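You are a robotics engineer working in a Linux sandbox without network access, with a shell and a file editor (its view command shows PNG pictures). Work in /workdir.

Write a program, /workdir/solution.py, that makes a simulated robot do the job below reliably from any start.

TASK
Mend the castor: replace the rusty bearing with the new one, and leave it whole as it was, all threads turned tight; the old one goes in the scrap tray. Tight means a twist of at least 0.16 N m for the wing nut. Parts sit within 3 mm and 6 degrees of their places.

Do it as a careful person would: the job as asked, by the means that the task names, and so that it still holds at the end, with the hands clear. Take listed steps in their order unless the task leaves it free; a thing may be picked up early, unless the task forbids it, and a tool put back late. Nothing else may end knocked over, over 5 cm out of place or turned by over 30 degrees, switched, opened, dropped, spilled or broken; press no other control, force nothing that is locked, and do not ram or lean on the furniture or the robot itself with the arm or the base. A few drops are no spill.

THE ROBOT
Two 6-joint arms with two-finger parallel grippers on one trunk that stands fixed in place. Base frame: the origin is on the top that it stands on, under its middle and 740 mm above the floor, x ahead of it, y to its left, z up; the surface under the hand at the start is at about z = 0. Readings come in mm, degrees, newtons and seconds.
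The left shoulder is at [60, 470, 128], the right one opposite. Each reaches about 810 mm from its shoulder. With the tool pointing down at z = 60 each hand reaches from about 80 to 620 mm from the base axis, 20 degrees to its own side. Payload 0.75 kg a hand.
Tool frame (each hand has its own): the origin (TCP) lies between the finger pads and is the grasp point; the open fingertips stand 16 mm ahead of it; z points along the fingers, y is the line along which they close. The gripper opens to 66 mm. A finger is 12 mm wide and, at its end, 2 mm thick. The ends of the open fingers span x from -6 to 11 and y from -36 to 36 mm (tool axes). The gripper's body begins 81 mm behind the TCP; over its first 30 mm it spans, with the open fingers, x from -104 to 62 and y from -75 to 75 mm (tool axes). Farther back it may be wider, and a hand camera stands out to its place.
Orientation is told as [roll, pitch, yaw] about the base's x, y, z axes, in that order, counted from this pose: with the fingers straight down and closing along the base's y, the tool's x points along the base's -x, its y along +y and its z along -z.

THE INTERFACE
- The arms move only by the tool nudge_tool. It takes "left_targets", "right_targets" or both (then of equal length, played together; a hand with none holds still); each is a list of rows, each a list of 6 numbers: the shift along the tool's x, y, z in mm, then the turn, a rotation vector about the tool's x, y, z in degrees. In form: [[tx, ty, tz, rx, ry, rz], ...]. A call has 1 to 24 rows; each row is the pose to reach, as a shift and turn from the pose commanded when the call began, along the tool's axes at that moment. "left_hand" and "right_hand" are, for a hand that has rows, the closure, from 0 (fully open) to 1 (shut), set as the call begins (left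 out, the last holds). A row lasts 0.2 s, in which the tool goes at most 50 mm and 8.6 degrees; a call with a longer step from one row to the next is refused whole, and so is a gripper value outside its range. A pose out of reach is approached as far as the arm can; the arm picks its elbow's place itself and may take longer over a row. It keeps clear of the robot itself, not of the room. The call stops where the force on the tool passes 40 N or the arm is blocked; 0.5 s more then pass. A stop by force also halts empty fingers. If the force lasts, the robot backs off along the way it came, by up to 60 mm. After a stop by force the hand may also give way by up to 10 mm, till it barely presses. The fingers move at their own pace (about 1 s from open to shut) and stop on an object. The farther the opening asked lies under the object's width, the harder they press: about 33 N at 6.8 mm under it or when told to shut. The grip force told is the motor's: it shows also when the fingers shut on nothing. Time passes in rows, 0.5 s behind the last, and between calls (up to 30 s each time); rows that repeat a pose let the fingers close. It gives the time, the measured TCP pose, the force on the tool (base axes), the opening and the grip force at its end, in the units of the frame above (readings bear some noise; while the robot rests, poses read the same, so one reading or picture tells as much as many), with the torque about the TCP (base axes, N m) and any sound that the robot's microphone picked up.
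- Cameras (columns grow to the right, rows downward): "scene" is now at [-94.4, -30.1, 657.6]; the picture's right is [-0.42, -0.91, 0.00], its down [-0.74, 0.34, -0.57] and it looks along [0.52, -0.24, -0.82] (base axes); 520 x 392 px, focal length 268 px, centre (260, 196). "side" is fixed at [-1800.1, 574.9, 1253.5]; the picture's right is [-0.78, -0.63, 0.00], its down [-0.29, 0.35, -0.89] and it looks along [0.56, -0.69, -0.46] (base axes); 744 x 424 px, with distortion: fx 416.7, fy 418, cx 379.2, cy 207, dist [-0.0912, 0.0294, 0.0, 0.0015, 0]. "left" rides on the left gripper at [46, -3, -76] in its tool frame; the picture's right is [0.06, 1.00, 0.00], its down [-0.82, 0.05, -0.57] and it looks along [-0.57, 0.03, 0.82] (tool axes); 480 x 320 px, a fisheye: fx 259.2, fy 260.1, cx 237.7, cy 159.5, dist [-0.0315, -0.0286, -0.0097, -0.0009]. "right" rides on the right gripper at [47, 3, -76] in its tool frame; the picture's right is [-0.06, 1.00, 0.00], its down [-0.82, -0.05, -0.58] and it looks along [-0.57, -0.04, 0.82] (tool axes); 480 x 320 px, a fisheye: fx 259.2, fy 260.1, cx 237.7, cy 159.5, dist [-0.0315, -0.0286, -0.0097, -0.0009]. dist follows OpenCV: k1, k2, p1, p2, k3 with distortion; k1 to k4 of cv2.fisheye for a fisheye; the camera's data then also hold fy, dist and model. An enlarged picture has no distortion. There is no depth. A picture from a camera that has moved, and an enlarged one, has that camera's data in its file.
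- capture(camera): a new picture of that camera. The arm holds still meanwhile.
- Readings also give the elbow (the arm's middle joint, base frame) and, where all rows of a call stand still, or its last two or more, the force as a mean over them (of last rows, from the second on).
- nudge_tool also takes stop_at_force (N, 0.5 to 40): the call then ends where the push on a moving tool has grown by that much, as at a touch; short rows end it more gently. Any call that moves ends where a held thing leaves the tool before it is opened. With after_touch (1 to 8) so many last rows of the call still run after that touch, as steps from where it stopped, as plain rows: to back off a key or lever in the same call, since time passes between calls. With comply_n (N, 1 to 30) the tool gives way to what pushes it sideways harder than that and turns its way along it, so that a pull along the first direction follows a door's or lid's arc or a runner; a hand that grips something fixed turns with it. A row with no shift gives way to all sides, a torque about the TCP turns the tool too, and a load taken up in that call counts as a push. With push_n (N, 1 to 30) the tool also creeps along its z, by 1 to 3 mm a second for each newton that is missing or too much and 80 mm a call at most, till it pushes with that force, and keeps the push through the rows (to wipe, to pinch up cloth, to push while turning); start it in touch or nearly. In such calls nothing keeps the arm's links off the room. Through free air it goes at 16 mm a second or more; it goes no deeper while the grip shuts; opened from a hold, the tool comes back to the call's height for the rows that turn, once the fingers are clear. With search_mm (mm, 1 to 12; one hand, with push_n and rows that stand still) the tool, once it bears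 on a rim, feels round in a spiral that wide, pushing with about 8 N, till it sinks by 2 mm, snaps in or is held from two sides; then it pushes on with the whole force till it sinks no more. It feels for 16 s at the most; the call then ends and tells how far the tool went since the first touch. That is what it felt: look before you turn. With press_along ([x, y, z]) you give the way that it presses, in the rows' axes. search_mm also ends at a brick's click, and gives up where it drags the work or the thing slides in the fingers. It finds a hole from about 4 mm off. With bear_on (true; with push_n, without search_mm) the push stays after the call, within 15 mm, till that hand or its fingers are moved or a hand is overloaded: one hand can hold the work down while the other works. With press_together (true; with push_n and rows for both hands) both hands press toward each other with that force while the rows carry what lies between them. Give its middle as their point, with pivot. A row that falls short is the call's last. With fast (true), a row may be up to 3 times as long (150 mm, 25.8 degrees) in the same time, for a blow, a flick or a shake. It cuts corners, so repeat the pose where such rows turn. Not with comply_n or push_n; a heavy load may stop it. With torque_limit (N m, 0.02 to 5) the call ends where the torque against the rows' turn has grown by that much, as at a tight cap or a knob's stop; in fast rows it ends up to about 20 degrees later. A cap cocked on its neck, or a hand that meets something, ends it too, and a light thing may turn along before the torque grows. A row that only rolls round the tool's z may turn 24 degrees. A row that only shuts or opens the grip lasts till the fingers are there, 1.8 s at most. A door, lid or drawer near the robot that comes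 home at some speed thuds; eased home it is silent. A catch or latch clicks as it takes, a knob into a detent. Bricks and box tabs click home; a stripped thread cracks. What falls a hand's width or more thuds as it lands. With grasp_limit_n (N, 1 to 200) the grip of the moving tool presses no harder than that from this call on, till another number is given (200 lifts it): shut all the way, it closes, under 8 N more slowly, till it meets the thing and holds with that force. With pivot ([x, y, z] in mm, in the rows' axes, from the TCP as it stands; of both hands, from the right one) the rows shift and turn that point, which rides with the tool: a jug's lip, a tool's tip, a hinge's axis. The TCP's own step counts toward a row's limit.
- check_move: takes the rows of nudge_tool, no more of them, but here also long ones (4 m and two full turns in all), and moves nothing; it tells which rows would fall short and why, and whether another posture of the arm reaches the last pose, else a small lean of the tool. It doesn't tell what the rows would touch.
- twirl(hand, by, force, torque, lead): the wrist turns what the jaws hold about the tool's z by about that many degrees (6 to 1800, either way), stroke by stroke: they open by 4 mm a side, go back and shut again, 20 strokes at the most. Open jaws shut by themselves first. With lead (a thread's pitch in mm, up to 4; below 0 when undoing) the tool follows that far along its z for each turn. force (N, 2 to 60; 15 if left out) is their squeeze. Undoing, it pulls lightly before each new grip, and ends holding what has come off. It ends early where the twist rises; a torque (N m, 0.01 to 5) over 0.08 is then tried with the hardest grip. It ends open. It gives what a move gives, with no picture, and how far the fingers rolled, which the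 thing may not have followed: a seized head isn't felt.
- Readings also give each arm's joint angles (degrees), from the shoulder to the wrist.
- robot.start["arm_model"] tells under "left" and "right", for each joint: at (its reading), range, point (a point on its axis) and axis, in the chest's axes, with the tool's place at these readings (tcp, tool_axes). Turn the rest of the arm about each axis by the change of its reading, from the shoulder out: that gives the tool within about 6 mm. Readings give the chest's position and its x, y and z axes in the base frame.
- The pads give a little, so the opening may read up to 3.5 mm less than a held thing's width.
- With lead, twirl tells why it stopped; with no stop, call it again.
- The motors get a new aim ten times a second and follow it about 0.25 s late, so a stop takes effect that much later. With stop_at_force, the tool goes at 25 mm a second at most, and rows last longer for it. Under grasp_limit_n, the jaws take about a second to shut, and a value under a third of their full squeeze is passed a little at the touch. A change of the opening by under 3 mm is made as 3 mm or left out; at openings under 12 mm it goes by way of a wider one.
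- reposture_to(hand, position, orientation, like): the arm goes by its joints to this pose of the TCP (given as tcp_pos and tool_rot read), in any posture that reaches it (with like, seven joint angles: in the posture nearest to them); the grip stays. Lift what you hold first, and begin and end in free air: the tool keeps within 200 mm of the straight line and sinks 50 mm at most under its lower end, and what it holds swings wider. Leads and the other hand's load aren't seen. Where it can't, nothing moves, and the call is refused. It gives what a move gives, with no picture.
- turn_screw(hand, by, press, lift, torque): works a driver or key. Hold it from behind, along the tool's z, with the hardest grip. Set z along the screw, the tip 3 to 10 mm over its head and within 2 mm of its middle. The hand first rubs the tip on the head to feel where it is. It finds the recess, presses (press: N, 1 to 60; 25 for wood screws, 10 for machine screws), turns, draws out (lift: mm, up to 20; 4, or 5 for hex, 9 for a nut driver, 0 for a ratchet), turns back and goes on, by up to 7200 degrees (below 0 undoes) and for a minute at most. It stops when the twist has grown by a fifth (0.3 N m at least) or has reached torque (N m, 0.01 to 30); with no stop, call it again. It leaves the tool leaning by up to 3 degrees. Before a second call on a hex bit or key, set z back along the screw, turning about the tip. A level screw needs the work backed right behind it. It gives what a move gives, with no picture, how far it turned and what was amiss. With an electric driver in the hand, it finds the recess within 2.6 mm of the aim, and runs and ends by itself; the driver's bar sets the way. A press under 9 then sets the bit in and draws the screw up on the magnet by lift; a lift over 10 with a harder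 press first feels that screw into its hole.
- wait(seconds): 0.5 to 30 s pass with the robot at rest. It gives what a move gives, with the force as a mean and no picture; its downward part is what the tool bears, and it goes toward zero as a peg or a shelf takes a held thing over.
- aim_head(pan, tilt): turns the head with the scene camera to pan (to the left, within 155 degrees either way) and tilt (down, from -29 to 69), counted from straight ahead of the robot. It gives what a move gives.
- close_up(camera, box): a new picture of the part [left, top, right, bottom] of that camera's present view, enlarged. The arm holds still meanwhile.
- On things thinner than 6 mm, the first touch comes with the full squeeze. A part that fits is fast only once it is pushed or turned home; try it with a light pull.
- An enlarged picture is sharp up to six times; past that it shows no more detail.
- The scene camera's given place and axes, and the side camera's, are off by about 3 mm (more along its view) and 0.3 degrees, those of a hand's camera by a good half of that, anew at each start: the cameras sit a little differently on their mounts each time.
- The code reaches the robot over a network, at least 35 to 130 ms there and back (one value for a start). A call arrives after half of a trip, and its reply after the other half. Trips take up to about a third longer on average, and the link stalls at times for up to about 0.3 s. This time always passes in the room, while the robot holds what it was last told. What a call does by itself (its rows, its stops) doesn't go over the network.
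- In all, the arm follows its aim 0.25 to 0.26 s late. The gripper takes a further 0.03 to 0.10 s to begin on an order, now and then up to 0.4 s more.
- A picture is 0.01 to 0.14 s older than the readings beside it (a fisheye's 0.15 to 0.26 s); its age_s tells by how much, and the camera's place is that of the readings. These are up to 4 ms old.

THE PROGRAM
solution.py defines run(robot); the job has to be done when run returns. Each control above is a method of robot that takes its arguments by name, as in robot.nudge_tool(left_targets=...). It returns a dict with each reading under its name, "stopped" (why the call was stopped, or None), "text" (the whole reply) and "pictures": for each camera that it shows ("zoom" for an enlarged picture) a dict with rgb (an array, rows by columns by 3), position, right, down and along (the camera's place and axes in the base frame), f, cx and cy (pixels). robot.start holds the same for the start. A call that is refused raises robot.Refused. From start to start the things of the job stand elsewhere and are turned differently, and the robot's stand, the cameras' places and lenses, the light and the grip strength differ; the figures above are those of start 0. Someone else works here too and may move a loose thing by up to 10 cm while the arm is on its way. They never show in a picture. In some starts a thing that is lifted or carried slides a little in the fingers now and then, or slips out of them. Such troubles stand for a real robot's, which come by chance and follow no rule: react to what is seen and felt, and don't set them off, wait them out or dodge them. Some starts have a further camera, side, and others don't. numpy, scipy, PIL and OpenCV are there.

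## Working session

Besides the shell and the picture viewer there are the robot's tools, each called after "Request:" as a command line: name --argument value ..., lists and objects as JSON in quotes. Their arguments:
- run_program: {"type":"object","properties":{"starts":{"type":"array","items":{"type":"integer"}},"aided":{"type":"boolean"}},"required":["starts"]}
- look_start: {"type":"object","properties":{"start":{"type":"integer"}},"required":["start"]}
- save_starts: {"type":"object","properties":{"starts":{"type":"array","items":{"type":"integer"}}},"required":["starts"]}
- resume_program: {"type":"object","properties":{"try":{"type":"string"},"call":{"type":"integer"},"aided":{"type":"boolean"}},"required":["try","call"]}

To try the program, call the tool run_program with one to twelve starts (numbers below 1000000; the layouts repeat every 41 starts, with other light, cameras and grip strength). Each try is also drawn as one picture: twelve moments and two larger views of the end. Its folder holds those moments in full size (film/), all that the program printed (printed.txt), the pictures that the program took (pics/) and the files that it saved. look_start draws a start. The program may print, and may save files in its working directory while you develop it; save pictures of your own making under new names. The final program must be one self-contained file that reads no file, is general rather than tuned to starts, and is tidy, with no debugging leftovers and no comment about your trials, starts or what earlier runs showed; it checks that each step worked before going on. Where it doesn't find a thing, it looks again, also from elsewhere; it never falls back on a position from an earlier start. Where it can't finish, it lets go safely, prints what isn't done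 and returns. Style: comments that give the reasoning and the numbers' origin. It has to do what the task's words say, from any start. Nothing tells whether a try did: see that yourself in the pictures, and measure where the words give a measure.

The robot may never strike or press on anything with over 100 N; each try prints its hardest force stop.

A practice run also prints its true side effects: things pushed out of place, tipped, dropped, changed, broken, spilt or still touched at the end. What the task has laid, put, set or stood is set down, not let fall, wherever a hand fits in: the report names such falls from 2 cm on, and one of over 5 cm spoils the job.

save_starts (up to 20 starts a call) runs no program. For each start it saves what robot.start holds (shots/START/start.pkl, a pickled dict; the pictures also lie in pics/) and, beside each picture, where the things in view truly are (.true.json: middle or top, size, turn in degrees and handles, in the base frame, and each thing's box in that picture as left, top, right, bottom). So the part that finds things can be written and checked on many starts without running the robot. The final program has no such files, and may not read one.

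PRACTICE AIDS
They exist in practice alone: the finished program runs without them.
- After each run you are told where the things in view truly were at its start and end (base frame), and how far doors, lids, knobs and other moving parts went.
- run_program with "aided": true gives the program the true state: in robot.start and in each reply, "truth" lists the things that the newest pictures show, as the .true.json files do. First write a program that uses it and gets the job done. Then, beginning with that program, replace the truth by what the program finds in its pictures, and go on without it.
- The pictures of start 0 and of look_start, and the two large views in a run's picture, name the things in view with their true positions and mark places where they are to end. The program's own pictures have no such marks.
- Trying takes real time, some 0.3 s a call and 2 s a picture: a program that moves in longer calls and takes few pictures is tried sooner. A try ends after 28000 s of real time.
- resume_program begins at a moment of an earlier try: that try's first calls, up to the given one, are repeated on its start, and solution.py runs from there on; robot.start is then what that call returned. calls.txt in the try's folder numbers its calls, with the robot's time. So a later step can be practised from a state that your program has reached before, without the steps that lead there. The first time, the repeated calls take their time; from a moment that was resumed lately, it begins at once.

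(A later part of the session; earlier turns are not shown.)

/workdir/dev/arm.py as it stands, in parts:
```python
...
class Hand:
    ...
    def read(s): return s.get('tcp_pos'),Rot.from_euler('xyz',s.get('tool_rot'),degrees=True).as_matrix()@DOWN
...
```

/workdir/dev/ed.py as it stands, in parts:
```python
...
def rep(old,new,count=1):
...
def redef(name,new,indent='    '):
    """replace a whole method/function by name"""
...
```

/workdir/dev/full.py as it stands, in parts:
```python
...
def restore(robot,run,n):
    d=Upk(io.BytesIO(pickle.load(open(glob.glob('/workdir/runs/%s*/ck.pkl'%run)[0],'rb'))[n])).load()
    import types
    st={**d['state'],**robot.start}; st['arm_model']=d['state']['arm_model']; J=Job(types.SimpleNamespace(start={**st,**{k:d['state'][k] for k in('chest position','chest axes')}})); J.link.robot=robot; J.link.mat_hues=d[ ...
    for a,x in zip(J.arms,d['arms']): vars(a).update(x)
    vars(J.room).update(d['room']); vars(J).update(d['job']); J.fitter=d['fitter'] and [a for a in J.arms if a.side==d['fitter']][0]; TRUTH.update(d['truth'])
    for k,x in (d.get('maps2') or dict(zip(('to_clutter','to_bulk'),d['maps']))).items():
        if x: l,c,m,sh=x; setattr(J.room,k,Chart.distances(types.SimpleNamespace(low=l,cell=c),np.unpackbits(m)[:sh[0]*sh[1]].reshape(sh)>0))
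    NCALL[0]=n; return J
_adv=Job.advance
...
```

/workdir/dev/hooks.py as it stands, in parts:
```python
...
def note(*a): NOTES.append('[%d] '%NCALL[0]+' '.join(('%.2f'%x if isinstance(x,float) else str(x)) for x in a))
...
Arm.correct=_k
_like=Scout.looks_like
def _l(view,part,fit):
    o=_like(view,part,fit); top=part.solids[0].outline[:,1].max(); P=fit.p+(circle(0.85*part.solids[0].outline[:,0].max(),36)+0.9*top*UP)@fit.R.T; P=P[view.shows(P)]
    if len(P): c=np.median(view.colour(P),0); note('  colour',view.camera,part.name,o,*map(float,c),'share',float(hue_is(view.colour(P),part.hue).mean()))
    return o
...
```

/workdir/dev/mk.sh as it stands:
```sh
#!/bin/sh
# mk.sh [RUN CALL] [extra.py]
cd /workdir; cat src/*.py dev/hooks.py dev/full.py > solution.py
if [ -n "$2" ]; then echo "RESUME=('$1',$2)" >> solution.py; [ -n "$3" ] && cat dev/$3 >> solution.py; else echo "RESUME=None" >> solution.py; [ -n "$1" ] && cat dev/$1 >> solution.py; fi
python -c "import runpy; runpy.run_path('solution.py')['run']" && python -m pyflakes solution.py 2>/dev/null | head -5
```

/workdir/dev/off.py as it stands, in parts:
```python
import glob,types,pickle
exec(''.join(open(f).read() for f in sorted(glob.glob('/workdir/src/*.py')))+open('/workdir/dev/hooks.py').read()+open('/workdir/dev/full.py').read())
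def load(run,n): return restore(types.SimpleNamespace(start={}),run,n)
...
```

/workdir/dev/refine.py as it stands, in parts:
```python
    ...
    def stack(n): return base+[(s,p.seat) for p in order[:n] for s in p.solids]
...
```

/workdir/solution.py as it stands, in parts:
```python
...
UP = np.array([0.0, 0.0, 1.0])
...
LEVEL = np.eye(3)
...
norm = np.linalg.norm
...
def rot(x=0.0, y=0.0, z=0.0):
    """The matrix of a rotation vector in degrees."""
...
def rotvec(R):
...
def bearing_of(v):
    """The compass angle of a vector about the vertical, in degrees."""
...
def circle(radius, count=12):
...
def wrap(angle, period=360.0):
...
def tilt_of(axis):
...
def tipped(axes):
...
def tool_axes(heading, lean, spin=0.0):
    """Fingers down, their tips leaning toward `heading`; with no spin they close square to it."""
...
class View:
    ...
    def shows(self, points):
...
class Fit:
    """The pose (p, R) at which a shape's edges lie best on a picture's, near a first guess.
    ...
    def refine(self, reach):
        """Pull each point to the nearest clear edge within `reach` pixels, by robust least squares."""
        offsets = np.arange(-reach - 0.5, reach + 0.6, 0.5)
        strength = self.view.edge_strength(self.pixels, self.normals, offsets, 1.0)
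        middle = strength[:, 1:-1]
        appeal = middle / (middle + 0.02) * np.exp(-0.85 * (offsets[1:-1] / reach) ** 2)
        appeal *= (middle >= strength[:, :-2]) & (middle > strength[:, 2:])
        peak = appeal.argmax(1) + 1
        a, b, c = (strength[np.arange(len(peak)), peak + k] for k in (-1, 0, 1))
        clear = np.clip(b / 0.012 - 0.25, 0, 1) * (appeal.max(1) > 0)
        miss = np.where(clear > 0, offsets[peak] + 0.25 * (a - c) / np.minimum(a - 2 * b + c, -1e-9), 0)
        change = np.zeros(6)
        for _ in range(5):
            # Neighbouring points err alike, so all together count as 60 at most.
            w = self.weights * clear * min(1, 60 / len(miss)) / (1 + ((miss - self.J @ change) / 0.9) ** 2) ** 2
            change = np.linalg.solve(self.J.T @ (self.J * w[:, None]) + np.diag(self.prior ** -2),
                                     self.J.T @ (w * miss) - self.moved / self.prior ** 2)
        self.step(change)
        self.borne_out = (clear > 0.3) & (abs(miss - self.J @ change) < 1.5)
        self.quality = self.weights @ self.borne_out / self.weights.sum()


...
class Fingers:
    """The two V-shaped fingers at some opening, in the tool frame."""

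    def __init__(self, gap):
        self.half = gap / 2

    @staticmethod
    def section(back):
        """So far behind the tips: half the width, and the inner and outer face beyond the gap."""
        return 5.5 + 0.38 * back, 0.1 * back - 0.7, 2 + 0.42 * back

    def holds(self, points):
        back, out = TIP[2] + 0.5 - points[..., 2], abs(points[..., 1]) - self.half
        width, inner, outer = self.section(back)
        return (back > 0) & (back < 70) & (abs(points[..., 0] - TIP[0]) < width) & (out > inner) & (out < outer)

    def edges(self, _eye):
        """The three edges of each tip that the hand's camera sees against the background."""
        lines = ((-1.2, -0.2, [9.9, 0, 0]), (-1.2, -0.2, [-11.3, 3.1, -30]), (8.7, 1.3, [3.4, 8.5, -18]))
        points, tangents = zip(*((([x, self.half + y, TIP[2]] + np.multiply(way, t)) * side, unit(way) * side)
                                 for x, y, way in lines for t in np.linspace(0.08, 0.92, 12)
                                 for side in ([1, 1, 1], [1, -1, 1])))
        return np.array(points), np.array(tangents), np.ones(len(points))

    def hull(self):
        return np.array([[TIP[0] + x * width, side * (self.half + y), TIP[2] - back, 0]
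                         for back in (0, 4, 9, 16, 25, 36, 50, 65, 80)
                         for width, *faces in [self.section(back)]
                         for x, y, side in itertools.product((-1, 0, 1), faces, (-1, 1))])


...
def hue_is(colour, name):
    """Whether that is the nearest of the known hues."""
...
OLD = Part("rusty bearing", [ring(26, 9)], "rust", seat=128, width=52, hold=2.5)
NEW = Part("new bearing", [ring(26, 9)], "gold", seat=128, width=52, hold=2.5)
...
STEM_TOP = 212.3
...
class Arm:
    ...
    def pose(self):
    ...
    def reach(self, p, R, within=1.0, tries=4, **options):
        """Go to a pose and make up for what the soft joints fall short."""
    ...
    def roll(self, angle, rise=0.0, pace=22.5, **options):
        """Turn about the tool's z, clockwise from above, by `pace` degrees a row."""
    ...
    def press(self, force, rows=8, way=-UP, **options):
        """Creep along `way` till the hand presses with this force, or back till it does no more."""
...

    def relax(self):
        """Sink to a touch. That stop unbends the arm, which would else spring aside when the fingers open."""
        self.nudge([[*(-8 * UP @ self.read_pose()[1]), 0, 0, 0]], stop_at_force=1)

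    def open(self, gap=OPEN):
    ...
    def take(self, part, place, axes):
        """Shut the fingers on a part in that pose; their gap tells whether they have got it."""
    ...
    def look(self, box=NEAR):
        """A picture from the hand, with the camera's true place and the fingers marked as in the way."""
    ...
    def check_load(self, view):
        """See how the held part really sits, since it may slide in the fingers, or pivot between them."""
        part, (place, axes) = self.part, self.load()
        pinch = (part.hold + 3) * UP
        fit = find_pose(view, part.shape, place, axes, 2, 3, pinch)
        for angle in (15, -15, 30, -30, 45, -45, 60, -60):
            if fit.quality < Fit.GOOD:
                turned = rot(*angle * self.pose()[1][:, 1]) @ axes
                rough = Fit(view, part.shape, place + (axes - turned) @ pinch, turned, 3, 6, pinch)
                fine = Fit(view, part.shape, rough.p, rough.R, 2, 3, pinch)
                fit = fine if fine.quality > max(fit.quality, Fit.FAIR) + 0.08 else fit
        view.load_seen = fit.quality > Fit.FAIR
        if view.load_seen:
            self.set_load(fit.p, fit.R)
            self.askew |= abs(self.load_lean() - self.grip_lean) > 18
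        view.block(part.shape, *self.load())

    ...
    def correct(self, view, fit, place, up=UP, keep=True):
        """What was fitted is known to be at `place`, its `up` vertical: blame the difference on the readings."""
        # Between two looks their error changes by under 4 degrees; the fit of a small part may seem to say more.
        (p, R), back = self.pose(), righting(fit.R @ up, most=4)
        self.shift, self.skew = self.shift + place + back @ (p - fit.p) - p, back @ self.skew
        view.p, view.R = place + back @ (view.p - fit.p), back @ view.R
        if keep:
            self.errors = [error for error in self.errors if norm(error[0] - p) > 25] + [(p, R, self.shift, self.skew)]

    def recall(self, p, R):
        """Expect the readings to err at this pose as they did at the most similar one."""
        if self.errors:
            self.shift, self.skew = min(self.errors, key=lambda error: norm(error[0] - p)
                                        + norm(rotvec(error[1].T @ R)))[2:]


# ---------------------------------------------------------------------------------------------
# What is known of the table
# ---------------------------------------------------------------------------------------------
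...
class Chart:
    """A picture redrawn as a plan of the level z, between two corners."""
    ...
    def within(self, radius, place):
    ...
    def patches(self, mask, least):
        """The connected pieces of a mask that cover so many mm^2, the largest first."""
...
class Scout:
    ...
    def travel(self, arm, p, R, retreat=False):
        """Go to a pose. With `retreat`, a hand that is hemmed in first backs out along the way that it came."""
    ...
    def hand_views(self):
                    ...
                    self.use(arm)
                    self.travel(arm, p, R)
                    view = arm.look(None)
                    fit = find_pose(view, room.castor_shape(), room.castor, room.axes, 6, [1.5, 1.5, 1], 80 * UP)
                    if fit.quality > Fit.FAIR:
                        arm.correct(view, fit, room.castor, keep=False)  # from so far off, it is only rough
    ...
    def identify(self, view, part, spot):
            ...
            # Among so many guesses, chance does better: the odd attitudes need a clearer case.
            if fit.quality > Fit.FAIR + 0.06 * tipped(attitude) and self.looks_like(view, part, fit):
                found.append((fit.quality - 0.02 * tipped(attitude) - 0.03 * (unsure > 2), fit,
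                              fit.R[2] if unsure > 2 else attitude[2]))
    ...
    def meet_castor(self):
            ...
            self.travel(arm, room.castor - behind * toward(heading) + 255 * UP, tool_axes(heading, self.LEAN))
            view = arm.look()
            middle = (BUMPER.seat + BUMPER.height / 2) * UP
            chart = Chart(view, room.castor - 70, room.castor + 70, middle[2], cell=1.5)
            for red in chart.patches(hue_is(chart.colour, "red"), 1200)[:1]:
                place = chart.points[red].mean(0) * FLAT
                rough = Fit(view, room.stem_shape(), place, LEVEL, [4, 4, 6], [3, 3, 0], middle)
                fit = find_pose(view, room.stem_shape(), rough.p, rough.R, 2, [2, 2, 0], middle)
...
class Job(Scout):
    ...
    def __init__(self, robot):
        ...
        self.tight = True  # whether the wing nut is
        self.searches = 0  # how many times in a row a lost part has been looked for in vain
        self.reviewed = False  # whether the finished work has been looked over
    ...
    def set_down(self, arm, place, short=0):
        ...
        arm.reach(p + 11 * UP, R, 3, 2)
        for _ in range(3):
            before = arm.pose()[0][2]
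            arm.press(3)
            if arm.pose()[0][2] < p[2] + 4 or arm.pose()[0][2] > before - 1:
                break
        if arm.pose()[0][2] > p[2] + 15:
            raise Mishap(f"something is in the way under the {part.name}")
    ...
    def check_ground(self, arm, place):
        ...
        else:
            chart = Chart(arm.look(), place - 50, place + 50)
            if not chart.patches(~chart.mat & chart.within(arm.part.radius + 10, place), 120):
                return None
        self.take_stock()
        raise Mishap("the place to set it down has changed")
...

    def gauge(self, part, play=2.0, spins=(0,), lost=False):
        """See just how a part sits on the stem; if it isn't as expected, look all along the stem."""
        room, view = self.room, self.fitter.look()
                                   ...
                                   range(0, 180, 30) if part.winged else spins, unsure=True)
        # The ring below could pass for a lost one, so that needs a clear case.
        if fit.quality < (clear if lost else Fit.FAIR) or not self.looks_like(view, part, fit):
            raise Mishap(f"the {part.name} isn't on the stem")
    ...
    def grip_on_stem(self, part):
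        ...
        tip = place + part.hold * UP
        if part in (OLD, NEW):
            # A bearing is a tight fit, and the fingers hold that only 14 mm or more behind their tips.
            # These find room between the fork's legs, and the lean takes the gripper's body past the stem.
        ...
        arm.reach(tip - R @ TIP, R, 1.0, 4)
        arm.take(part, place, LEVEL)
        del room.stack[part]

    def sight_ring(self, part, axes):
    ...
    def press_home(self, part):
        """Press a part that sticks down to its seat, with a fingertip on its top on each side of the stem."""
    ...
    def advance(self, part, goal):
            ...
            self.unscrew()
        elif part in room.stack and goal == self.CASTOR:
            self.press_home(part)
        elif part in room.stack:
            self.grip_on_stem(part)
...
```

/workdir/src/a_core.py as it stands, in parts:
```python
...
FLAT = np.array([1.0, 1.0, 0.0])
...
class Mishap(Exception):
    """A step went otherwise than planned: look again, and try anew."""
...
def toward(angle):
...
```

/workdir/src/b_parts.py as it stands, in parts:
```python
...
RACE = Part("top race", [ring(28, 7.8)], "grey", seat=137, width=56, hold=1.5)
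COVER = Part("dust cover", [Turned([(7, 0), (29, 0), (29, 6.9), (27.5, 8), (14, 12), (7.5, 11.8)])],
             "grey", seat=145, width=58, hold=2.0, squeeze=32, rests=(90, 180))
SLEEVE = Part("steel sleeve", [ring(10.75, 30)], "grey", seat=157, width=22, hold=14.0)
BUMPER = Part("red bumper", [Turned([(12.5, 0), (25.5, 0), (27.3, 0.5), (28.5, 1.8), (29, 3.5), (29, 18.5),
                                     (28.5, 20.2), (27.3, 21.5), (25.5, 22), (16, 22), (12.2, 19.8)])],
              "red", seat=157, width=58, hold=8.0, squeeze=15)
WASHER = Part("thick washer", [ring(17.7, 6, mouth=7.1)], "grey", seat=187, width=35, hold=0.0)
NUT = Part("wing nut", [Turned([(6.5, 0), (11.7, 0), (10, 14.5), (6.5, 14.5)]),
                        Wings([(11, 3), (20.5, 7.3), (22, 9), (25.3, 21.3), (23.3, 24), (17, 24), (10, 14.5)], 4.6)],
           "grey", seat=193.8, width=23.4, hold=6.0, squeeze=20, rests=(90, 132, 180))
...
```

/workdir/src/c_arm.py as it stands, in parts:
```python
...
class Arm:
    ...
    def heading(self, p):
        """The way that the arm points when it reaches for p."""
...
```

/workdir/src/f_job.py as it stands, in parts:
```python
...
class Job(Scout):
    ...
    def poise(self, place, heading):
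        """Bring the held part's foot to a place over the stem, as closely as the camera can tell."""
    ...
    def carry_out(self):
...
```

View /tmp/a.png

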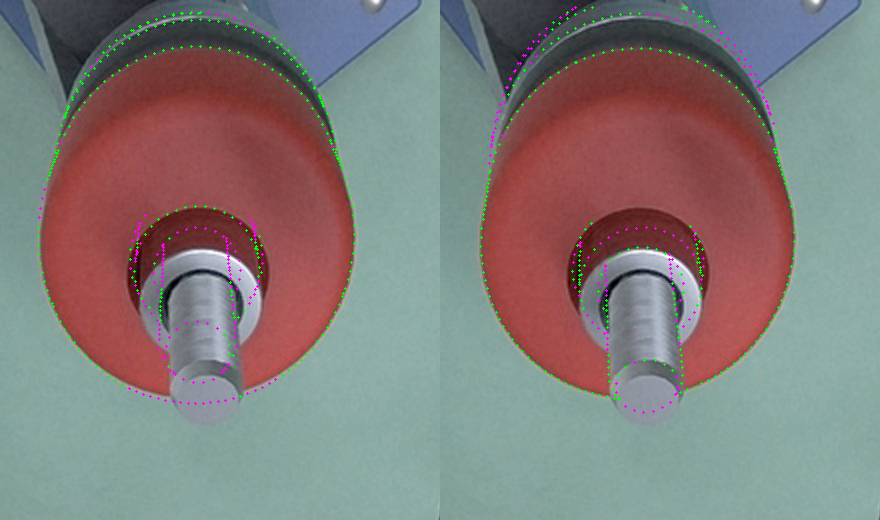

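```bash
cd /workdir/dev; cat > /tmp/e.py <<'E'
from ed import *
# 1. median recall
rep('''            self.errors = [error for error in self.errors if norm(error[0] - p) > 25] + [(p, R, self.shift, self.skew)]
''','''            self.errors.append((p, R, np.r_[self.shift, rotvec(self.skew)]))
''')
redef('recall','''
    def recall(self, p, R):
        """Expect the readings to err at this pose as at the most similar ones; the median outvotes a bad fit."""
        if self.errors:
            places, attitudes, errors = map(np.array, zip(*self.errors))
            unlike = norm(places - p, axis=1) + norm(rotvec(R.T @ attitudes), axis=1)
            usual = np.median(errors[unlike < unlike.min() + 20], 0)
            self.shift, self.skew = usual[:3], rot(*usual[3:])
''')
rep('''            self.travel(arm, p, R)
        arm.reach(p, R, 5, 2, rest=1)
''','''            self.travel(arm, p, R)
        arm.recall(p, R)
        arm.reach(p, R, 5, 2, rest=1)
''')
# 2. perched rings
rep('''        self.searches = 0  # how''','''        self.perched = False  # whether the part that was last seen on the stem hangs aslant on its tip
        self.searches = 0  # how''')
rep('''    def gauge(self, part, play=2.0, spins=(0,), lost=False):
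''','''    def fit_perched(self, view, part):
        """The best fit of a ring that has dropped onto the stem's tip, where it can hang at up to 60 degrees."""
        middle = self.room.castor + (STEM_TOP - 2) * UP
        attitudes = (rot(z=yaw) @ rot(x=tilt) for tilt in (30, 55) for yaw in range(0, 360, 45))
        return max((Fit(view, part.shape, middle - axes @ part.middle, axes, 2, [10, 10, 0], part.middle)
                    for axes in attitudes), key=lambda fit: fit.quality)

    def gauge(self, part, play=2.0, spins=(0,), lost=False):
''')
rep('''        # The ring below could pass for a lost one, so that needs a clear case.
''','''        self.perched = False
        if not part.winged and (lost or fit.quality < clear or fit.p[2] > STEM_TOP - 15):
            aslant = self.fit_perched(view, part)
            if aslant.quality > max(fit.quality, clear) + 0.05 and tilt_of(aslant.R[:, 2]) > 20:
                fit, self.perched = aslant, True
        # The ring below could pass for a lost one, so that needs a clear case.
''')
rep('''        if part in (OLD, NEW):
            # A bearing is''','''        if self.perched:
            # Only at the ends of its level diameter can it be gripped without tipping it off.
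            spin = wrap(heading - bearing_of(cocked[:, 2]), 180)
            arm.roll(spin)
            R = tool_axes(heading, self.LEAN, spin)
            tip = place + cocked @ part.waist + (3 + part.radius * abs(R[2, 1])) * R[:, 2]
        elif part in (OLD, NEW):
            # A bearing is''')
rep('''        arm.take(part, place, LEVEL)
        del room.stack[part]
''','''        arm.take(part, place, cocked if self.perched else LEVEL)
        del room.stack[part]
''')
rep('''        elif part in room.stack and goal == self.CASTOR:
            self.press_home(part)
''','''        elif part in room.stack and goal == self.CASTOR and not self.perched:
            self.press_home(part)
''')
# 3. paper
rep('''            if fit.quality > Fit.FAIR + 0.06 * tipped(attitude) and self.looks_like(view, part, fit):
''','''            if fit.quality > Fit.FAIR + 0.06 * tipped(attitude) and self.looks_like(view, part, fit, lying=True):
''')
redef('looks_like','''
    @staticmethod
    def looks_like(view, part, fit, lying=False):
        """Several rings have much the same outline: tell them apart by their colour."""
        radius, top = part.solids[0].outline.max(0)
        # The end that faces down would mirror the mat.
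        points = fit.p + (circle(0.85 * radius, 36) + (0.9 if fit.R[2, 2] > -0.3 else 0.1) * top * UP) @ fit.R.T
        points = points[view.shows(points)]
        if len(points) < 6:
            return False
        colour = view.colour(points)
        if lying and part.hue == "grey" and colour[:, 2].std() < 0.04:
            # The leaflet has the hue of steel; but steel that is much brighter than the mat is never so even.
            ground = Chart(view, fit.p - 60, fit.p + 60)
            if ground.mat.any() and colour[:, 2].mean() > np.median(ground.colour[ground.mat][:, 2]) + 0.25:
                return False
        return hue_is(colour, part.hue).mean() > 0.3
''')
# 4. spun nut
rep('''        for angle in (15, -15, 30, -30, 45, -45, 60, -60):
            if fit.quality < Fit.GOOD:
                turned = rot(*angle * self.pose()[1][:, 1]) @ axes
''','''        spins = (0, 25, -25) if part.winged else (0,)  # the nut can also roll between them
        for angle, spin in itertools.product((0, 15, -15, 30, -30, 45, -45, 60, -60), spins):
            if fit.quality < Fit.GOOD and (angle or spin):
                turned = rot(*angle * self.pose()[1][:, 1]) @ axes @ rot(z=spin)
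''')
rep('''            chart = Chart(arm.look(), place - 50, place + 50)
            if not chart.patches(~chart.mat & chart.within(arm.part.radius + 10, place), 120):
                return None
''','''            view = arm.look()
            chart = Chart(view, place - 50, place + 50)
            # A held part that can't be made out would itself pass for an obstacle: then only the touch can tell.
            if not (view.load_seen and chart.patches(~chart.mat & chart.within(arm.part.radius + 10, place), 120)):
                return None
''')
# 5. lower till it rests
rep('''    def relax(self):
''','''    def sink(self, calls, floor=-np.inf):
        """Feel the way down, till the hand rests on something or the TCP is below `floor`."""
        for _ in range(calls):
            before = self.pose()[0][2]
            self.press(3)
            if not floor < self.pose()[0][2] < before - 1:
                break

    def relax(self):
''')
rep('''        for _ in range(3):
            before = arm.pose()[0][2]
            arm.press(3)
            if arm.pose()[0][2] < p[2] + 4 or arm.pose()[0][2] > before - 1:
                break
''','''        arm.sink(3, p[2] + 4)
''')
rep('''                    for _ in range(5):
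                        arm.press(3, rows=24)  # down to whatever is below, by up to 80 mm a call
''','''                    arm.sink(50)  # at 10 mm a call, that is enough from any height
''')
E
PYTHONPATH=$PYTHONPATH:. python /tmp/e.py
python - <<'E'
s=open('/workdir/dev/hooks.py').read()
s=s.replace("def _l(view,part,fit):\n    o=_like(view,part,fit);","def _l(view,part,fit,**k):\n    o=_like(view,part,fit,**k);")
open('/workdir/dev/hooks.py','w').write(s)
s=open('/workdir/dev/full.py').read()
if 'len(e)==4' not in s:
    s=s.replace("    NCALL[0]=n; return J","    for a in J.arms: a.errors=[(e[0],e[1],np.r_[e[2],rotvec(e[3])]) if len(e)==4 else e for e in a.errors]\n    NCALL[0]=n; return J")
open('/workdir/dev/full.py','w').write(s)
E
cd /workdir; cat src/*.py > solution.py; python /tmp/lint.py; awk 'length>120' solution.py | wc -l; cat dev/x_one.py dev/x_drop.py | head -50
```

```text
never used run
never used __call__
never used run
attrs never read set()
blank runs []
0
def main(J):
    J.steps=J.steps[:1]; J.work()
PLAN={}; LEFT={NUT:3,WASHER:1,BUMPER:1,SLEEVE:1,COVER:1,RACE:1,OLD:1,NEW:1}; RNG=[None]; TAKES={}
_take=Arm.take
def _t(s,part,place,axes):
    _take(s,part,place,axes); PLAN.pop(part,None)
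    if LEFT[part] and not s.askew and (place[2]<50 or part is not NUT and RNG[0].random()<.5 or part is OLD): PLAN[part]=int(RNG[0].integers(3,26))
Arm.take=_t
_play=Arm.play
def _pl(s,path,rest=0,**o):
    if s.part in PLAN and sys._getframe(2).f_code.co_name in('travel','pick_up'):
        n=PLAN[s.part]
        if n<len(path):
            if n: _play(s,path[:n])
            part,s.part=s.part,None; del PLAN[part]; LEFT[part]-=1
            note('DROP',part.name,s.tip()); s.drive(path[n:n+5],gap=min(s.gap()+12,66))
            raise Mishap('dropped '+str(s.tip().round(0)))
        PLAN[s.part]-=len(path)
    _play(s,path,rest,**o)
Arm.play=_pl
def main(J):
    RNG[0]=np.random.default_rng(int(abs(J.link.state['left_tcp_pos'][0]*1000+J.link.state['right_tcp_pos'][1]*10)))
    J.carry_out()
```

```bash
cd /workdir; sh dev/mk.sh 085_start402 183 x_one.py; tail -4 solution.py
```

```text
def main(J): J.carry_out()
RESUME=('085_start402',183)
def main(J):
    J.steps=J.steps[:1]; J.work()
```

Request:
resume_program --try "085_start402" --call 183 --aided true

```text
start 402: the program ran to its end; ended at 328 s after 27 calls; force stops 0; side effects: none; picture: runs/086_start402/film.png
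truly, at the start (base frame, mm): new bearing middle [217.0, -128.0, 5.0], turned 154.0 degrees; top race middle [350.0, -30.0, 141.0], turned -90.0 degrees; dust cover middle [350.0, -30.0, 151.0], turned -90.0 degrees; red bumper middle [350.0, -30.0, 168.0], turned -90.0 degrees; thick washer middle [350.0, -30.0, 190.0], turned -90.0 degrees; wing nut middle [350.0, -30.0, 206.0], turned -90.0 degrees; rusty bearing middle [350.0, -30.0, 133.0], turned -90.0 degrees; castor scrap top [280.0, -271.0, 4.0], turned -34.0 degrees; figure nine tile middle [320.0, 485.0, 29.0], turned -90.0 degrees; letter o tile middle [320.0, 415.0, 29.0], turned -90.0 degrees; letter y tile middle [235.0, 485.0, 29.0], turned -90.0 degrees; letter i tile middle [320.0, 555.0, 29.0], turned -90.0 degrees; rupee tile middle [235.0, 415.0, 29.0], turned -90.0 degrees; figure one tile middle [405.0, 485.0, 29.0], turned -90.0 degrees; letter p tile middle [235.0, 555.0, 29.0], turned -90.0 degrees; tile stand middle [320.0, 485.0, 8.0], turned -90.0 degrees
truly, at the end (base frame, mm): new bearing middle [217.0, -128.0, 5.0], turned 154.0 degrees; top race middle [350.0, -30.0, 141.0], turned -90.0 degrees; dust cover middle [350.0, -30.0, 151.0], turned -90.0 degrees; steel sleeve middle [350.0, -30.0, 172.0], turned -90.0 degrees; red bumper middle [350.0, -30.0, 168.0], turned -90.0 degrees; thick washer middle [78.0, -102.0, 3.0], turned -49.0 degrees; wing nut middle [140.0, -6.0, 12.0], turned 102.0 degrees; rusty bearing middle [350.0, -30.0, 133.0], turned -90.0 degrees; castor scrap top [280.0, -271.0, 4.0], turned -34.0 degrees; rupee tile middle [235.0, 415.0, 29.0], turned -90.0 degrees; letter o tile middle [320.0, 415.0, 29.0], turned -90.0 degrees; letter y tile middle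 [235.0, 485.0, 29.0], turned -90.0 degrees; figure nine tile middle [320.0, 485.0, 29.0], turned -90.0 degrees; scrap tray middle [280.0, -271.0, 14.0], turned -34.0 degrees; tile stand middle [320.0, 485.0, 8.0], turned -90.0 degrees; letter p tile middle [235.0, 555.0, 29.0], turned -90.0 degrees
left [] calls 210 pics 8 real 35 cpu 5
```

```bash
cd /workdir; cat > dev/x_perch.py <<'E'
RNG=[None]; TODO={}
def slip(J):
    arm=J.fitter; part=arm.part; r=RNG[0]
    off=toward(r.uniform(0,360))*r.uniform(2,4.5)*(2 if part is BUMPER else 1)
    J.poise(J.room.castor+off+(STEM_TOP+r.uniform(2,4))*UP,arm.heading(J.room.castor))
    note('DROP',part.name,off); arm.open(); raise Mishap('test drop')
_sd=Job.set_down
def _s(J,arm,*a):
    if arm is J.fitter and not arm.askew and norm((arm.tip()-J.room.castor)*FLAT)<20 and TODO.pop((arm.part,0),0): slip(J)
    return _sd(J,arm,*a)
Job.set_down=_s
_to=Job.thread_on
def _t(J,*a):
    if TODO.pop((J.fitter.part,1),0): slip(J)
    return _to(J,*a)
Job.thread_on=_t
def main(J):
    r=RNG[0]=np.random.default_rng(int(abs(J.link.state['left_tcp_pos'][0]*1000+J.link.state['right_tcp_pos'][1]*10)))
    for p,k in [(WASHER,0),(WASHER,1),(COVER,0),(COVER,1),(RACE,0),(RACE,1),(OLD,0),(NEW,1),(NUT,1),(SLEEVE,1)]: TODO[p,k]=r.random()<(.3 if p in(NUT,SLEEVE) else .7)
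    J.carry_out()
E
sh dev/mk.sh x_perch.py; cp -r src dev/src_bak12
```

```text
(no output)
```

Request:
run_program --starts '[402,369,370,373,379,380]' --aided true

```text
start 402: the program ran to its end; ended at 1443 s after 905 calls; force stops 2, the hardest at 46 N; side effects: none; picture: runs/087_start402/film.png
truly, at the start (base frame, mm): new bearing middle [217.0, -128.0, 5.0], turned 154.0 degrees; top race middle [350.0, -30.0, 141.0], turned -90.0 degrees; dust cover middle [350.0, -30.0, 151.0], turned -90.0 degrees; red bumper middle [350.0, -30.0, 168.0], turned -90.0 degrees; thick washer middle [350.0, -30.0, 190.0], turned -90.0 degrees; wing nut middle [350.0, -30.0, 206.0], turned -90.0 degrees; rusty bearing middle [350.0, -30.0, 133.0], turned -90.0 degrees; castor scrap top [280.0, -271.0, 4.0], turned -34.0 degrees; figure nine tile middle [320.0, 485.0, 29.0], turned -90.0 degrees; letter o tile middle [320.0, 415.0, 29.0], turned -90.0 degrees; letter y tile middle [235.0, 485.0, 29.0], turned -90.0 degrees; letter i tile middle [320.0, 555.0, 29.0], turned -90.0 degrees; rupee tile middle [235.0, 415.0, 29.0], turned -90.0 degrees; figure one tile middle [405.0, 485.0, 29.0], turned -90.0 degrees; letter p tile middle [235.0, 555.0, 29.0], turned -90.0 degrees; tile stand middle [320.0, 485.0, 8.0], turned -90.0 degrees
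truly, at the end (base frame, mm): new bearing middle [350.0, -29.0, 133.0], turned 146.0 degrees; top race middle [351.0, -30.0, 141.0], turned -87.0 degrees; dust cover middle [350.0, -30.0, 151.0], turned -78.0 degrees; steel sleeve middle [349.0, -29.0, 172.0], turned -45.0 degrees; red bumper middle [349.0, -29.0, 168.0], turned -81.0 degrees; thick washer middle [350.0, -30.0, 190.0], turned 57.0 degrees; wing nut middle [350.0, -30.0, 206.0], turned 60.0 degrees; rusty bearing middle [278.0, -269.0, 9.0], turned -33.0 degrees; castor scrap top [274.0, -267.0, 4.0], turned -34.0 degrees; rupee tile middle [235.0, 415.0, 29.0], turned -90.0 degrees; letter o tile middle [320.0, 415.0, 29.0], turned -90.0 degrees; letter y tile middle [235.0, 485.0, 29.0], turned -90.0 degrees; figure nine tile middle [320.0, 485.0, 29.0], turned -90.0 degrees; scrap tray middle [274.0, -267.0, 14.0], turned -34.0 degrees; letter p tile middle [235.0, 555.0, 29.0], turned -90.0 degrees; tile stand middle [320.0, 485.0, 8.0], turned -90.0 degrees
Putting the thick washer aside: test drop
Putting the dust cover aside: test drop
Putting the top race aside: test drop
Putting the top race on the castor: test drop
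Putting the steel sleeve on the castor: test drop
Putting the thick washer on the castor: test drop
Putting the thick washer on the castor: the thick washer isn't on the stem
Putting the thick washer on the castor: the thick washer has moved
Putting the thick washer on the castor: the hand is blocked
Putting the thick washer on the castor: a pose is out of reach
Putting the thick washer on the castor: the thick washer has moved
Putting the thick washer on the castor: the hand is blocked
Putting the thick washer on the castor: the hand is blocked
Putting the thick washer on the castor: the hand is blocked
Putting the thick washer on the castor: stopped in row 6 (left hand): the force on the tool passed its limit at 40 N (the readings are from after the stop); the commanded pose is now the measured one
Putting the thick washer on the castor: the hand is blocked
Putting the thick washer on the castor: stopped in row 7 (left hand): the force on the tool passed its limit at 46 N (the readings are from after the stop); the commanded pose is now the measured one
Putting the thick washer on the castor: the thick washer has turned in the fingers
The castor is mended, and the rusty bearing lies in the scrap tray.
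left [] calls 905 pics 188 real 1358 cpu 87

start 369: the program ran to its end; ended at 1456 s after 913 calls; force stops 0; side effects: none; picture: runs/087_start369/film.png
truly, at the start (base frame, mm): new bearing middle [234.0, -193.0, 5.0], turned 34.0 degrees; top race middle [300.0, -30.0, 141.0], turned -90.0 degrees; dust cover middle [300.0, -30.0, 151.0], turned -90.0 degrees; red bumper middle [300.0, -30.0, 168.0], turned -90.0 degrees; thick washer middle [300.0, -30.0, 190.0], turned -90.0 degrees; wing nut middle [300.0, -30.0, 206.0], turned -90.0 degrees; rusty bearing middle [300.0, -30.0, 133.0], turned -90.0 degrees; castor scrap top [280.0, -330.0, 4.0], turned -90.0 degrees; figure nine tile middle [270.0, 485.0, 29.0], turned -90.0 degrees; figure one tile middle [355.0, 485.0, 29.0], turned -90.0 degrees; letter o tile middle [270.0, 415.0, 29.0], turned -90.0 degrees; letter i tile middle [270.0, 555.0, 29.0], turned -90.0 degrees; letter y tile middle [185.0, 485.0, 29.0], turned -90.0 degrees; tile stand middle [270.0, 485.0, 8.0], turned -90.0 degrees; rupee tile middle [185.0, 415.0, 29.0], turned -90.0 degrees; letter p tile middle [185.0, 555.0, 29.0], turned -90.0 degrees
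truly, at the end (base frame, mm): new bearing middle [300.0, -30.0, 133.0], turned 15.0 degrees; top race middle [300.0, -30.0, 141.0], turned -98.0 degrees; dust cover middle [299.0, -30.0, 151.0], turned -73.0 degrees; red bumper middle [299.0, -30.0, 168.0], turned -88.0 degrees; thick washer middle [300.0, -29.0, 190.0], turned -32.0 degrees; wing nut middle [300.0, -30.0, 206.0], turned 61.0 degrees; rusty bearing middle [284.0, -331.0, 9.0], turned -3.0 degrees; castor scrap top [285.0, -331.0, 4.0], turned -90.0 degrees; letter o tile middle [270.0, 415.0, 29.0], turned -90.0 degrees; rupee tile middle [185.0, 415.0, 29.0], turned -90.0 degrees; figure nine tile middle [270.0, 485.0, 29.0], turned -90.0 degrees; letter y tile middle [185.0, 485.0, 29.0], turned -90.0 degrees; scrap tray middle [285.0, -331.0, 14.0], turned -90.0 degrees; figure one tile middle [355.0, 485.0, 29.0], turned -90.0 degrees; tile stand middle [270.0, 485.0, 8.0], turned -90.0 degrees; letter i tile middle [270.0, 555.0, 29.0], turned -90.0 degrees
Putting the thick washer aside: test drop
Putting the dust cover aside: test drop
Putting the dust cover aside: the dust cover isn't on the stem
Putting the top race aside: test drop
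Putting the top race aside: the top race isn't on the stem
Putting the rusty bearing in the scrap tray: test drop
Putting the rusty bearing in the scrap tray: the rusty bearing isn't under the hand
Putting the rusty bearing in the scrap tray: the rusty bearing isn't on the stem
Putting the rusty bearing in the scrap tray: the rusty bearing isn't on the stem
Putting the new bearing on the castor: the new bearing has moved
Putting the top race on the castor: test drop
Putting the dust cover on the castor: test drop
Putting the thick washer on the castor: test drop
Putting the wing nut on the castor: the wing nut has moved
Putting the wing nut on the castor: test drop
Putting the wing nut on the castor: the wing nut isn't on the stem
Putting the wing nut on the castor: the wing nut has moved
The castor is mended, and the rusty bearing lies in the scrap tray.
left [] calls 913 pics 180 real 1392 cpu 115

start 370: the program ran to its end; ended at 1741 s after 1154 calls; force stops 1, the hardest at 40 N; side effects: none; picture: runs/087_start370/film.png
truly, at the start (base frame, mm): new bearing middle [126.0, -77.0, 5.0], turned 18.0 degrees; top race middle [350.0, 70.0, 141.0], turned -90.0 degrees; dust cover middle [350.0, 70.0, 151.0], turned -90.0 degrees; steel sleeve middle [350.0, 70.0, 172.0], turned -90.0 degrees; red bumper middle [350.0, 70.0, 168.0], turned -90.0 degrees; thick washer middle [350.0, 70.0, 190.0], turned -90.0 degrees; wing nut middle [350.0, 70.0, 206.0], turned -90.0 degrees; rusty bearing middle [350.0, 70.0, 133.0], turned -90.0 degrees; castor scrap top [330.0, -230.0, 4.0], turned -90.0 degrees; green pump head middle [277.0, -660.0, 14.0], turned -90.0 degrees; pump spring middle [410.0, -705.0, 34.0], turned -90.0 degrees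; scrap tray middle [330.0, -230.0, 14.0], turned -90.0 degrees; screw collar middle [290.0, -745.0, 14.0], turned -90.0 degrees; draining block middle [410.0, -735.0, 20.0], turned -90.0 degrees; leaflet middle [551.0, -216.0, 133.0], turned -82.0 degrees; pump plunger middle [410.0, -760.0, 41.0], turned -90.0 degrees
truly, at the end (base frame, mm): new bearing middle [350.0, 69.0, 133.0], turned 168.0 degrees; top race middle [351.0, 69.0, 141.0], turned -90.0 degrees; dust cover middle [351.0, 70.0, 151.0], turned -150.0 degrees; steel sleeve middle [339.0, 76.0, 217.0], turned -91.0 degrees; red bumper middle [333.0, 200.0, 11.0], turned -81.0 degrees; thick washer middle [404.0, 142.0, 9.0], turned -37.0 degrees; wing nut middle [222.0, 64.0, 12.0], turned 90.0 degrees; rusty bearing middle [323.0, -225.0, 9.0], turned 108.0 degrees; castor scrap top [324.0, -230.0, 4.0], turned -90.0 degrees; rupee tile middle [235.0, 515.0, 29.0], turned -90.0 degrees; letter o tile middle [320.0, 515.0, 29.0], turned -90.0 degrees; scrap tray middle [324.0, -230.0, 14.0], turned -90.0 degrees; letter y tile middle [235.0, 585.0, 29.0], turned -90.0 degrees; figure nine tile middle [320.0, 585.0, 29.0], turned -90.0 degrees; tile stand middle [320.0, 585.0, 8.0], turned -90.0 degrees; figure one tile middle [405.0, 585.0, 29.0], turned -90.0 degrees
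Putting the thick washer aside: test drop
Putting the thick washer aside: the thick washer isn't on the stem
Putting the dust cover aside: test drop
Putting the dust cover aside: the dust cover isn't on the stem
Putting the rusty bearing in the scrap tray: the castor doesn't look as it should
Putting the new bearing on the castor: test drop
Putting the new bearing on the castor: the new bearing isn't on the stem
Putting the new bearing on the castor: the new bearing has turned in the fingers
Putting the top race on the castor: test drop
Putting the dust cover on the castor: test drop
Putting the steel sleeve on the castor: test drop
Putting the steel sleeve on the castor: the steel sleeve isn't on the stem
Putting the steel sleeve on the castor: no hand can get at the steel sleeve
Putting the steel sleeve on the castor: no hand can get at the steel sleeve
Putting the steel sleeve on the castor: no hand can get at the steel sleeve
Putting the steel sleeve on the castor: no hand can get at the steel sleeve
Putting the steel sleeve on the castor: no hand can get at the steel sleeve
Putting the steel sleeve on the castor: no hand can get at the steel sleeve
Putting the steel sleeve on the castor: no hand can get at the steel sleeve
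Putting the steel sleeve on the castor: no hand can get at the steel sleeve
Putting the steel sleeve on the castor: no hand can get at the steel sleeve
Putting the steel sleeve on the castor: no hand can get at the steel sleeve
Putting the steel sleeve on the castor: the steel sleeve isn't on the stem
Putting the steel sleeve on the castor: no hand can get at the steel sleeve
Giving up: Putting the steel sleeve on the castor: no hand can get at the steel sleeve.
Not done: putting the steel sleeve on the castor
Not done: putting the red bumper on the castor
Not done: putting the thick washer on the castor
Not done: putting the wing nut on the castor
Not done: tightening the wing nut
left [('steel sleeve', 'on the castor')] calls 1154 pics 555 real 1943 cpu 419

start 373: the program ran to its end; ended at 2168 s after 1318 calls; force stops 1, the hardest at 40 N; side effects: none; picture: runs/087_start373/film.png
truly, at the start (base frame, mm): new bearing middle [243.0, -70.0, 5.0], turned 57.0 degrees; top race middle [400.0, 70.0, 141.0], turned -90.0 degrees; dust cover middle [400.0, 70.0, 151.0], turned -90.0 degrees; steel sleeve middle [400.0, 70.0, 172.0], turned -90.0 degrees; red bumper middle [400.0, 70.0, 168.0], turned -90.0 degrees; thick washer middle [400.0, 70.0, 190.0], turned -90.0 degrees; wing nut middle [400.0, 70.0, 206.0], turned -90.0 degrees; rusty bearing middle [400.0, 70.0, 133.0], turned -90.0 degrees; castor scrap top [380.0, -230.0, 4.0], turned -90.0 degrees; rupee tile middle [285.0, 515.0, 29.0], turned -90.0 degrees; letter o tile middle [370.0, 515.0, 29.0], turned -90.0 degrees; letter y tile middle [285.0, 585.0, 29.0], turned -90.0 degrees; figure nine tile middle [370.0, 585.0, 29.0], turned -90.0 degrees; tile stand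 middle [370.0, 585.0, 8.0], turned -90.0 degrees; letter p tile middle [285.0, 655.0, 29.0], turned -90.0 degrees; figure one tile middle [455.0, 585.0, 29.0], turned -90.0 degrees
truly, at the end (base frame, mm): new bearing middle [401.0, 70.0, 133.0], turned 82.0 degrees; top race middle [400.0, 70.0, 141.0], turned -123.0 degrees; dust cover middle [400.0, 70.0, 151.0], turned -67.0 degrees; steel sleeve middle [404.0, 76.0, 220.0], turned -86.0 degrees; red bumper middle [427.0, 211.0, 11.0], turned -76.0 degrees; thick washer middle [340.0, 196.0, 3.0], turned -82.0 degrees; wing nut middle [267.0, 74.0, 12.0], turned 140.0 degrees; rusty bearing middle [381.0, -224.0, 9.0], turned 49.0 degrees; castor scrap top [376.0, -224.0, 4.0], turned -89.0 degrees; rupee tile middle [285.0, 515.0, 29.0], turned -90.0 degrees; letter o tile middle [370.0, 515.0, 29.0], turned -90.0 degrees; letter y tile middle [285.0, 585.0, 29.0], turned -90.0 degrees; scrap tray middle [376.0, -224.0, 14.0], turned -89.0 degrees; figure nine tile middle [370.0, 585.0, 29.0], turned -90.0 degrees; tile stand middle [370.0, 585.0, 8.0], turned -90.0 degrees; letter p tile middle [285.0, 655.0, 29.0], turned -90.0 degrees
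Putting the steel sleeve aside: the place to set it down has changed
Putting the steel sleeve aside: the place to set it down has changed
Putting the steel sleeve aside: the place to set it down has changed
Putting the steel sleeve aside: the place to set it down has changed
Putting the dust cover aside: the dust cover isn't on the stem
Putting the dust cover aside: the dust cover isn't on the stem
Putting the top race aside: test drop
Putting the top race aside: the top race isn't on the stem
Putting the rusty bearing in the scrap tray: test drop
Putting the new bearing on the castor: test drop
Putting the new bearing on the castor: stopped in row 4 (left hand): the force on the tool passed its limit at 40 N (the readings are from after the stop); the commanded pose is now the measured one
Putting the top race on the castor: test drop
Putting the top race on the castor: the top race isn't on the stem
Putting the dust cover on the castor: test drop
Putting the steel sleeve on the castor: test drop
Putting the steel sleeve on the castor: the steel sleeve isn't on the stem
Putting the steel sleeve on the castor: the steel sleeve isn't where it lay
Putting the steel sleeve on the castor: the steel sleeve isn't where it lay
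Putting the steel sleeve on the castor: the steel sleeve isn't on the stem
Putting the steel sleeve on the castor: the steel sleeve isn't where it lay
Putting the steel sleeve on the castor: the steel sleeve isn't on the stem
Putting the steel sleeve on the castor: the steel sleeve isn't on the stem
Putting the steel sleeve on the castor: the steel sleeve isn't on the stem
Putting the steel sleeve on the castor: the steel sleeve isn't where it lay
Putting the steel sleeve on the castor: the steel sleeve isn't on the stem
Putting the steel sleeve on the castor: the steel sleeve isn't on the stem
Putting the steel sleeve on the castor: the steel sleeve isn't on the stem
Putting the steel sleeve on the castor: the steel sleeve isn't on the stem
Giving up: Putting the steel sleeve on the castor: the steel sleeve isn't on the stem.
Not done: putting the steel sleeve on the castor
Not done: putting the red bumper on the castor
Not done: putting the thick washer on the castor
Not done: putting the wing nut on the castor
Not done: tightening the wing nut
left [('steel sleeve', 'on the castor')] calls 1318 pics 633 real 2266 cpu 514

start 379: the program ran to its end; ended at 1187 s after 777 calls; force stops 0; side effects: none; picture: runs/087_start379/film.png
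truly, at the start (base frame, mm): new bearing middle [243.0, 62.0, 5.0], turned -71.0 degrees; top race middle [350.0, 70.0, 141.0], turned -90.0 degrees; dust cover middle [350.0, 70.0, 151.0], turned -90.0 degrees; red bumper middle [350.0, 70.0, 168.0], turned -90.0 degrees; thick washer middle [350.0, 70.0, 190.0], turned -90.0 degrees; wing nut middle [350.0, 70.0, 206.0], turned -90.0 degrees; rusty bearing middle [350.0, 70.0, 133.0], turned -90.0 degrees; castor scrap top [311.0, -158.0, 4.0], turned 107.0 degrees; valve ball middle [410.0, -650.0, 44.0], turned -90.0 degrees; green pump head middle [277.0, -660.0, 14.0], turned -90.0 degrees; pump spring middle [410.0, -705.0, 34.0], turned -90.0 degrees; leaflet middle [555.0, -249.0, 133.0], turned -85.0 degrees; screw collar middle [290.0, -745.0, 14.0], turned -90.0 degrees; draining block middle [410.0, -735.0, 20.0], turned -90.0 degrees; pump plunger middle [410.0, -760.0, 41.0], turned -90.0 degrees; scrap tray middle [311.0, -158.0, 14.0], turned 107.0 degrees
truly, at the end (base frame, mm): new bearing middle [350.0, 70.0, 133.0], turned -72.0 degrees; top race middle [349.0, 70.0, 141.0], turned -78.0 degrees; dust cover middle [350.0, 71.0, 151.0], turned -92.0 degrees; red bumper middle [349.0, 70.0, 168.0], turned -90.0 degrees; thick washer middle [350.0, 70.0, 190.0], turned -127.0 degrees; wing nut middle [350.0, 70.0, 206.0], turned -57.0 degrees; rusty bearing middle [306.0, -161.0, 9.0], turned -165.0 degrees; castor scrap top [311.0, -158.0, 4.0], turned 106.0 degrees; rupee tile middle [235.0, 515.0, 29.0], turned -90.0 degrees; letter o tile middle [320.0, 515.0, 29.0], turned -90.0 degrees; letter y tile middle [235.0, 585.0, 29.0], turned -90.0 degrees; figure nine tile middle [320.0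, 585.0, 29.0], turned -90.0 degrees; tile stand middle [320.0, 585.0, 8.0], turned -90.0 degrees; scrap tray middle [311.0, -158.0, 14.0], turned 106.0 degrees; figure one tile middle [405.0, 585.0, 29.0], turned -90.0 degrees; letter p tile middle [235.0, 655.0, 29.0], turned -90.0 degrees
Putting the wing nut aside: the fingers are 27 mm apart on the wing nut
Putting the wing nut aside: the wing nut has left the fingers
Putting the thick washer aside: test drop
Putting the dust cover aside: test drop
Putting the top race aside: test drop
Putting the new bearing on the castor: test drop
Putting the thick washer on the castor: test drop
The castor is mended, and the rusty bearing lies in the scrap tray.
left [] calls 777 pics 144 real 1142 cpu 70

start 380: the program ran to its end; ended at 1776 s after 1091 calls; force stops 0; side effects: none; picture: runs/087_start380/film.png
truly, at the start (base frame, mm): new bearing middle [191.0, -237.0, 5.0], turned 100.0 degrees; top race middle [350.0, 20.0, 141.0], turned -90.0 degrees; dust cover middle [350.0, 20.0, 151.0], turned -90.0 degrees; steel sleeve middle [350.0, 20.0, 172.0], turned -90.0 degrees; red bumper middle [350.0, 20.0, 168.0], turned -90.0 degrees; thick washer middle [350.0, 20.0, 190.0], turned -90.0 degrees; wing nut middle [350.0, 20.0, 206.0], turned -90.0 degrees; rusty bearing middle [350.0, 20.0, 133.0], turned -90.0 degrees; castor scrap top [315.0, -187.0, 4.0], turned -175.0 degrees; letter o tile middle [320.0, 465.0, 29.0], turned -90.0 degrees; rupee tile middle [235.0, 465.0, 29.0], turned -90.0 degrees; figure nine tile middle [320.0, 535.0, 29.0], turned -90.0 degrees; letter y tile middle [235.0, 535.0, 29.0], turned -90.0 degrees; figure one tile middle [405.0, 535.0,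 29.0], turned -90.0 degrees; letter i tile middle [320.0, 605.0, 29.0], turned -90.0 degrees; tile stand middle [320.0, 535.0, 8.0], turned -90.0 degrees
truly, at the end (base frame, mm): top race middle [349.0, 20.0, 141.0], turned -83.0 degrees; dust cover middle [351.0, 20.0, 151.0], turned 177.0 degrees; steel sleeve middle [350.0, 21.0, 172.0], turned 143.0 degrees; red bumper middle [350.0, 21.0, 168.0], turned 172.0 degrees; thick washer middle [349.0, 20.0, 190.0], turned -42.0 degrees; wing nut middle [350.0, 20.0, 206.0], turned -59.0 degrees; rusty bearing middle [317.0, -186.0, 9.0], turned 88.0 degrees; castor scrap top [315.0, -187.0, 4.0], turned -175.0 degrees; rupee tile middle [235.0, 465.0, 29.0], turned -90.0 degrees; letter o tile middle [320.0, 465.0, 29.0], turned -90.0 degrees; letter y tile middle [235.0, 535.0, 29.0], turned -90.0 degrees; figure nine tile middle [320.0, 535.0, 29.0], turned -90.0 degrees; tile stand middle [320.0, 535.0, 8.0], turned -90.0 degrees; letter p tile middle [235.0, 605.0, 29.0], turned -90.0 degrees; figure one tile middle [405.0, 535.0, 29.0], turned -90.0 degrees; letter i tile middle [320.0, 605.0, 29.0], turned -90.0 degrees
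Putting the thick washer aside: test drop
Putting the thick washer aside: the thick washer isn't on the stem
Putting the thick washer aside: the thick washer isn't on the stem
Putting the dust cover aside: test drop
Putting the dust cover aside: the dust cover isn't on the stem
Putting the top race aside: test drop
Putting the top race aside: the top race isn't on the stem
Putting the rusty bearing in the scrap tray: test drop
Putting the dust cover on the castor: test drop
Putting the steel sleeve on the castor: the steel sleeve has left the fingers
Putting the steel sleeve on the castor: the steel sleeve has moved
Putting the thick washer on the castor: the thick washer isn't where it lay
Putting the thick washer on the castor: the thick washer isn't where it lay
Putting the thick washer on the castor: the thick washer isn't where it lay
Putting the wing nut on the castor: test drop
The castor is mended, and the rusty bearing lies in the scrap tray.
left [] calls 1091 pics 284 real 1665 cpu 195
```

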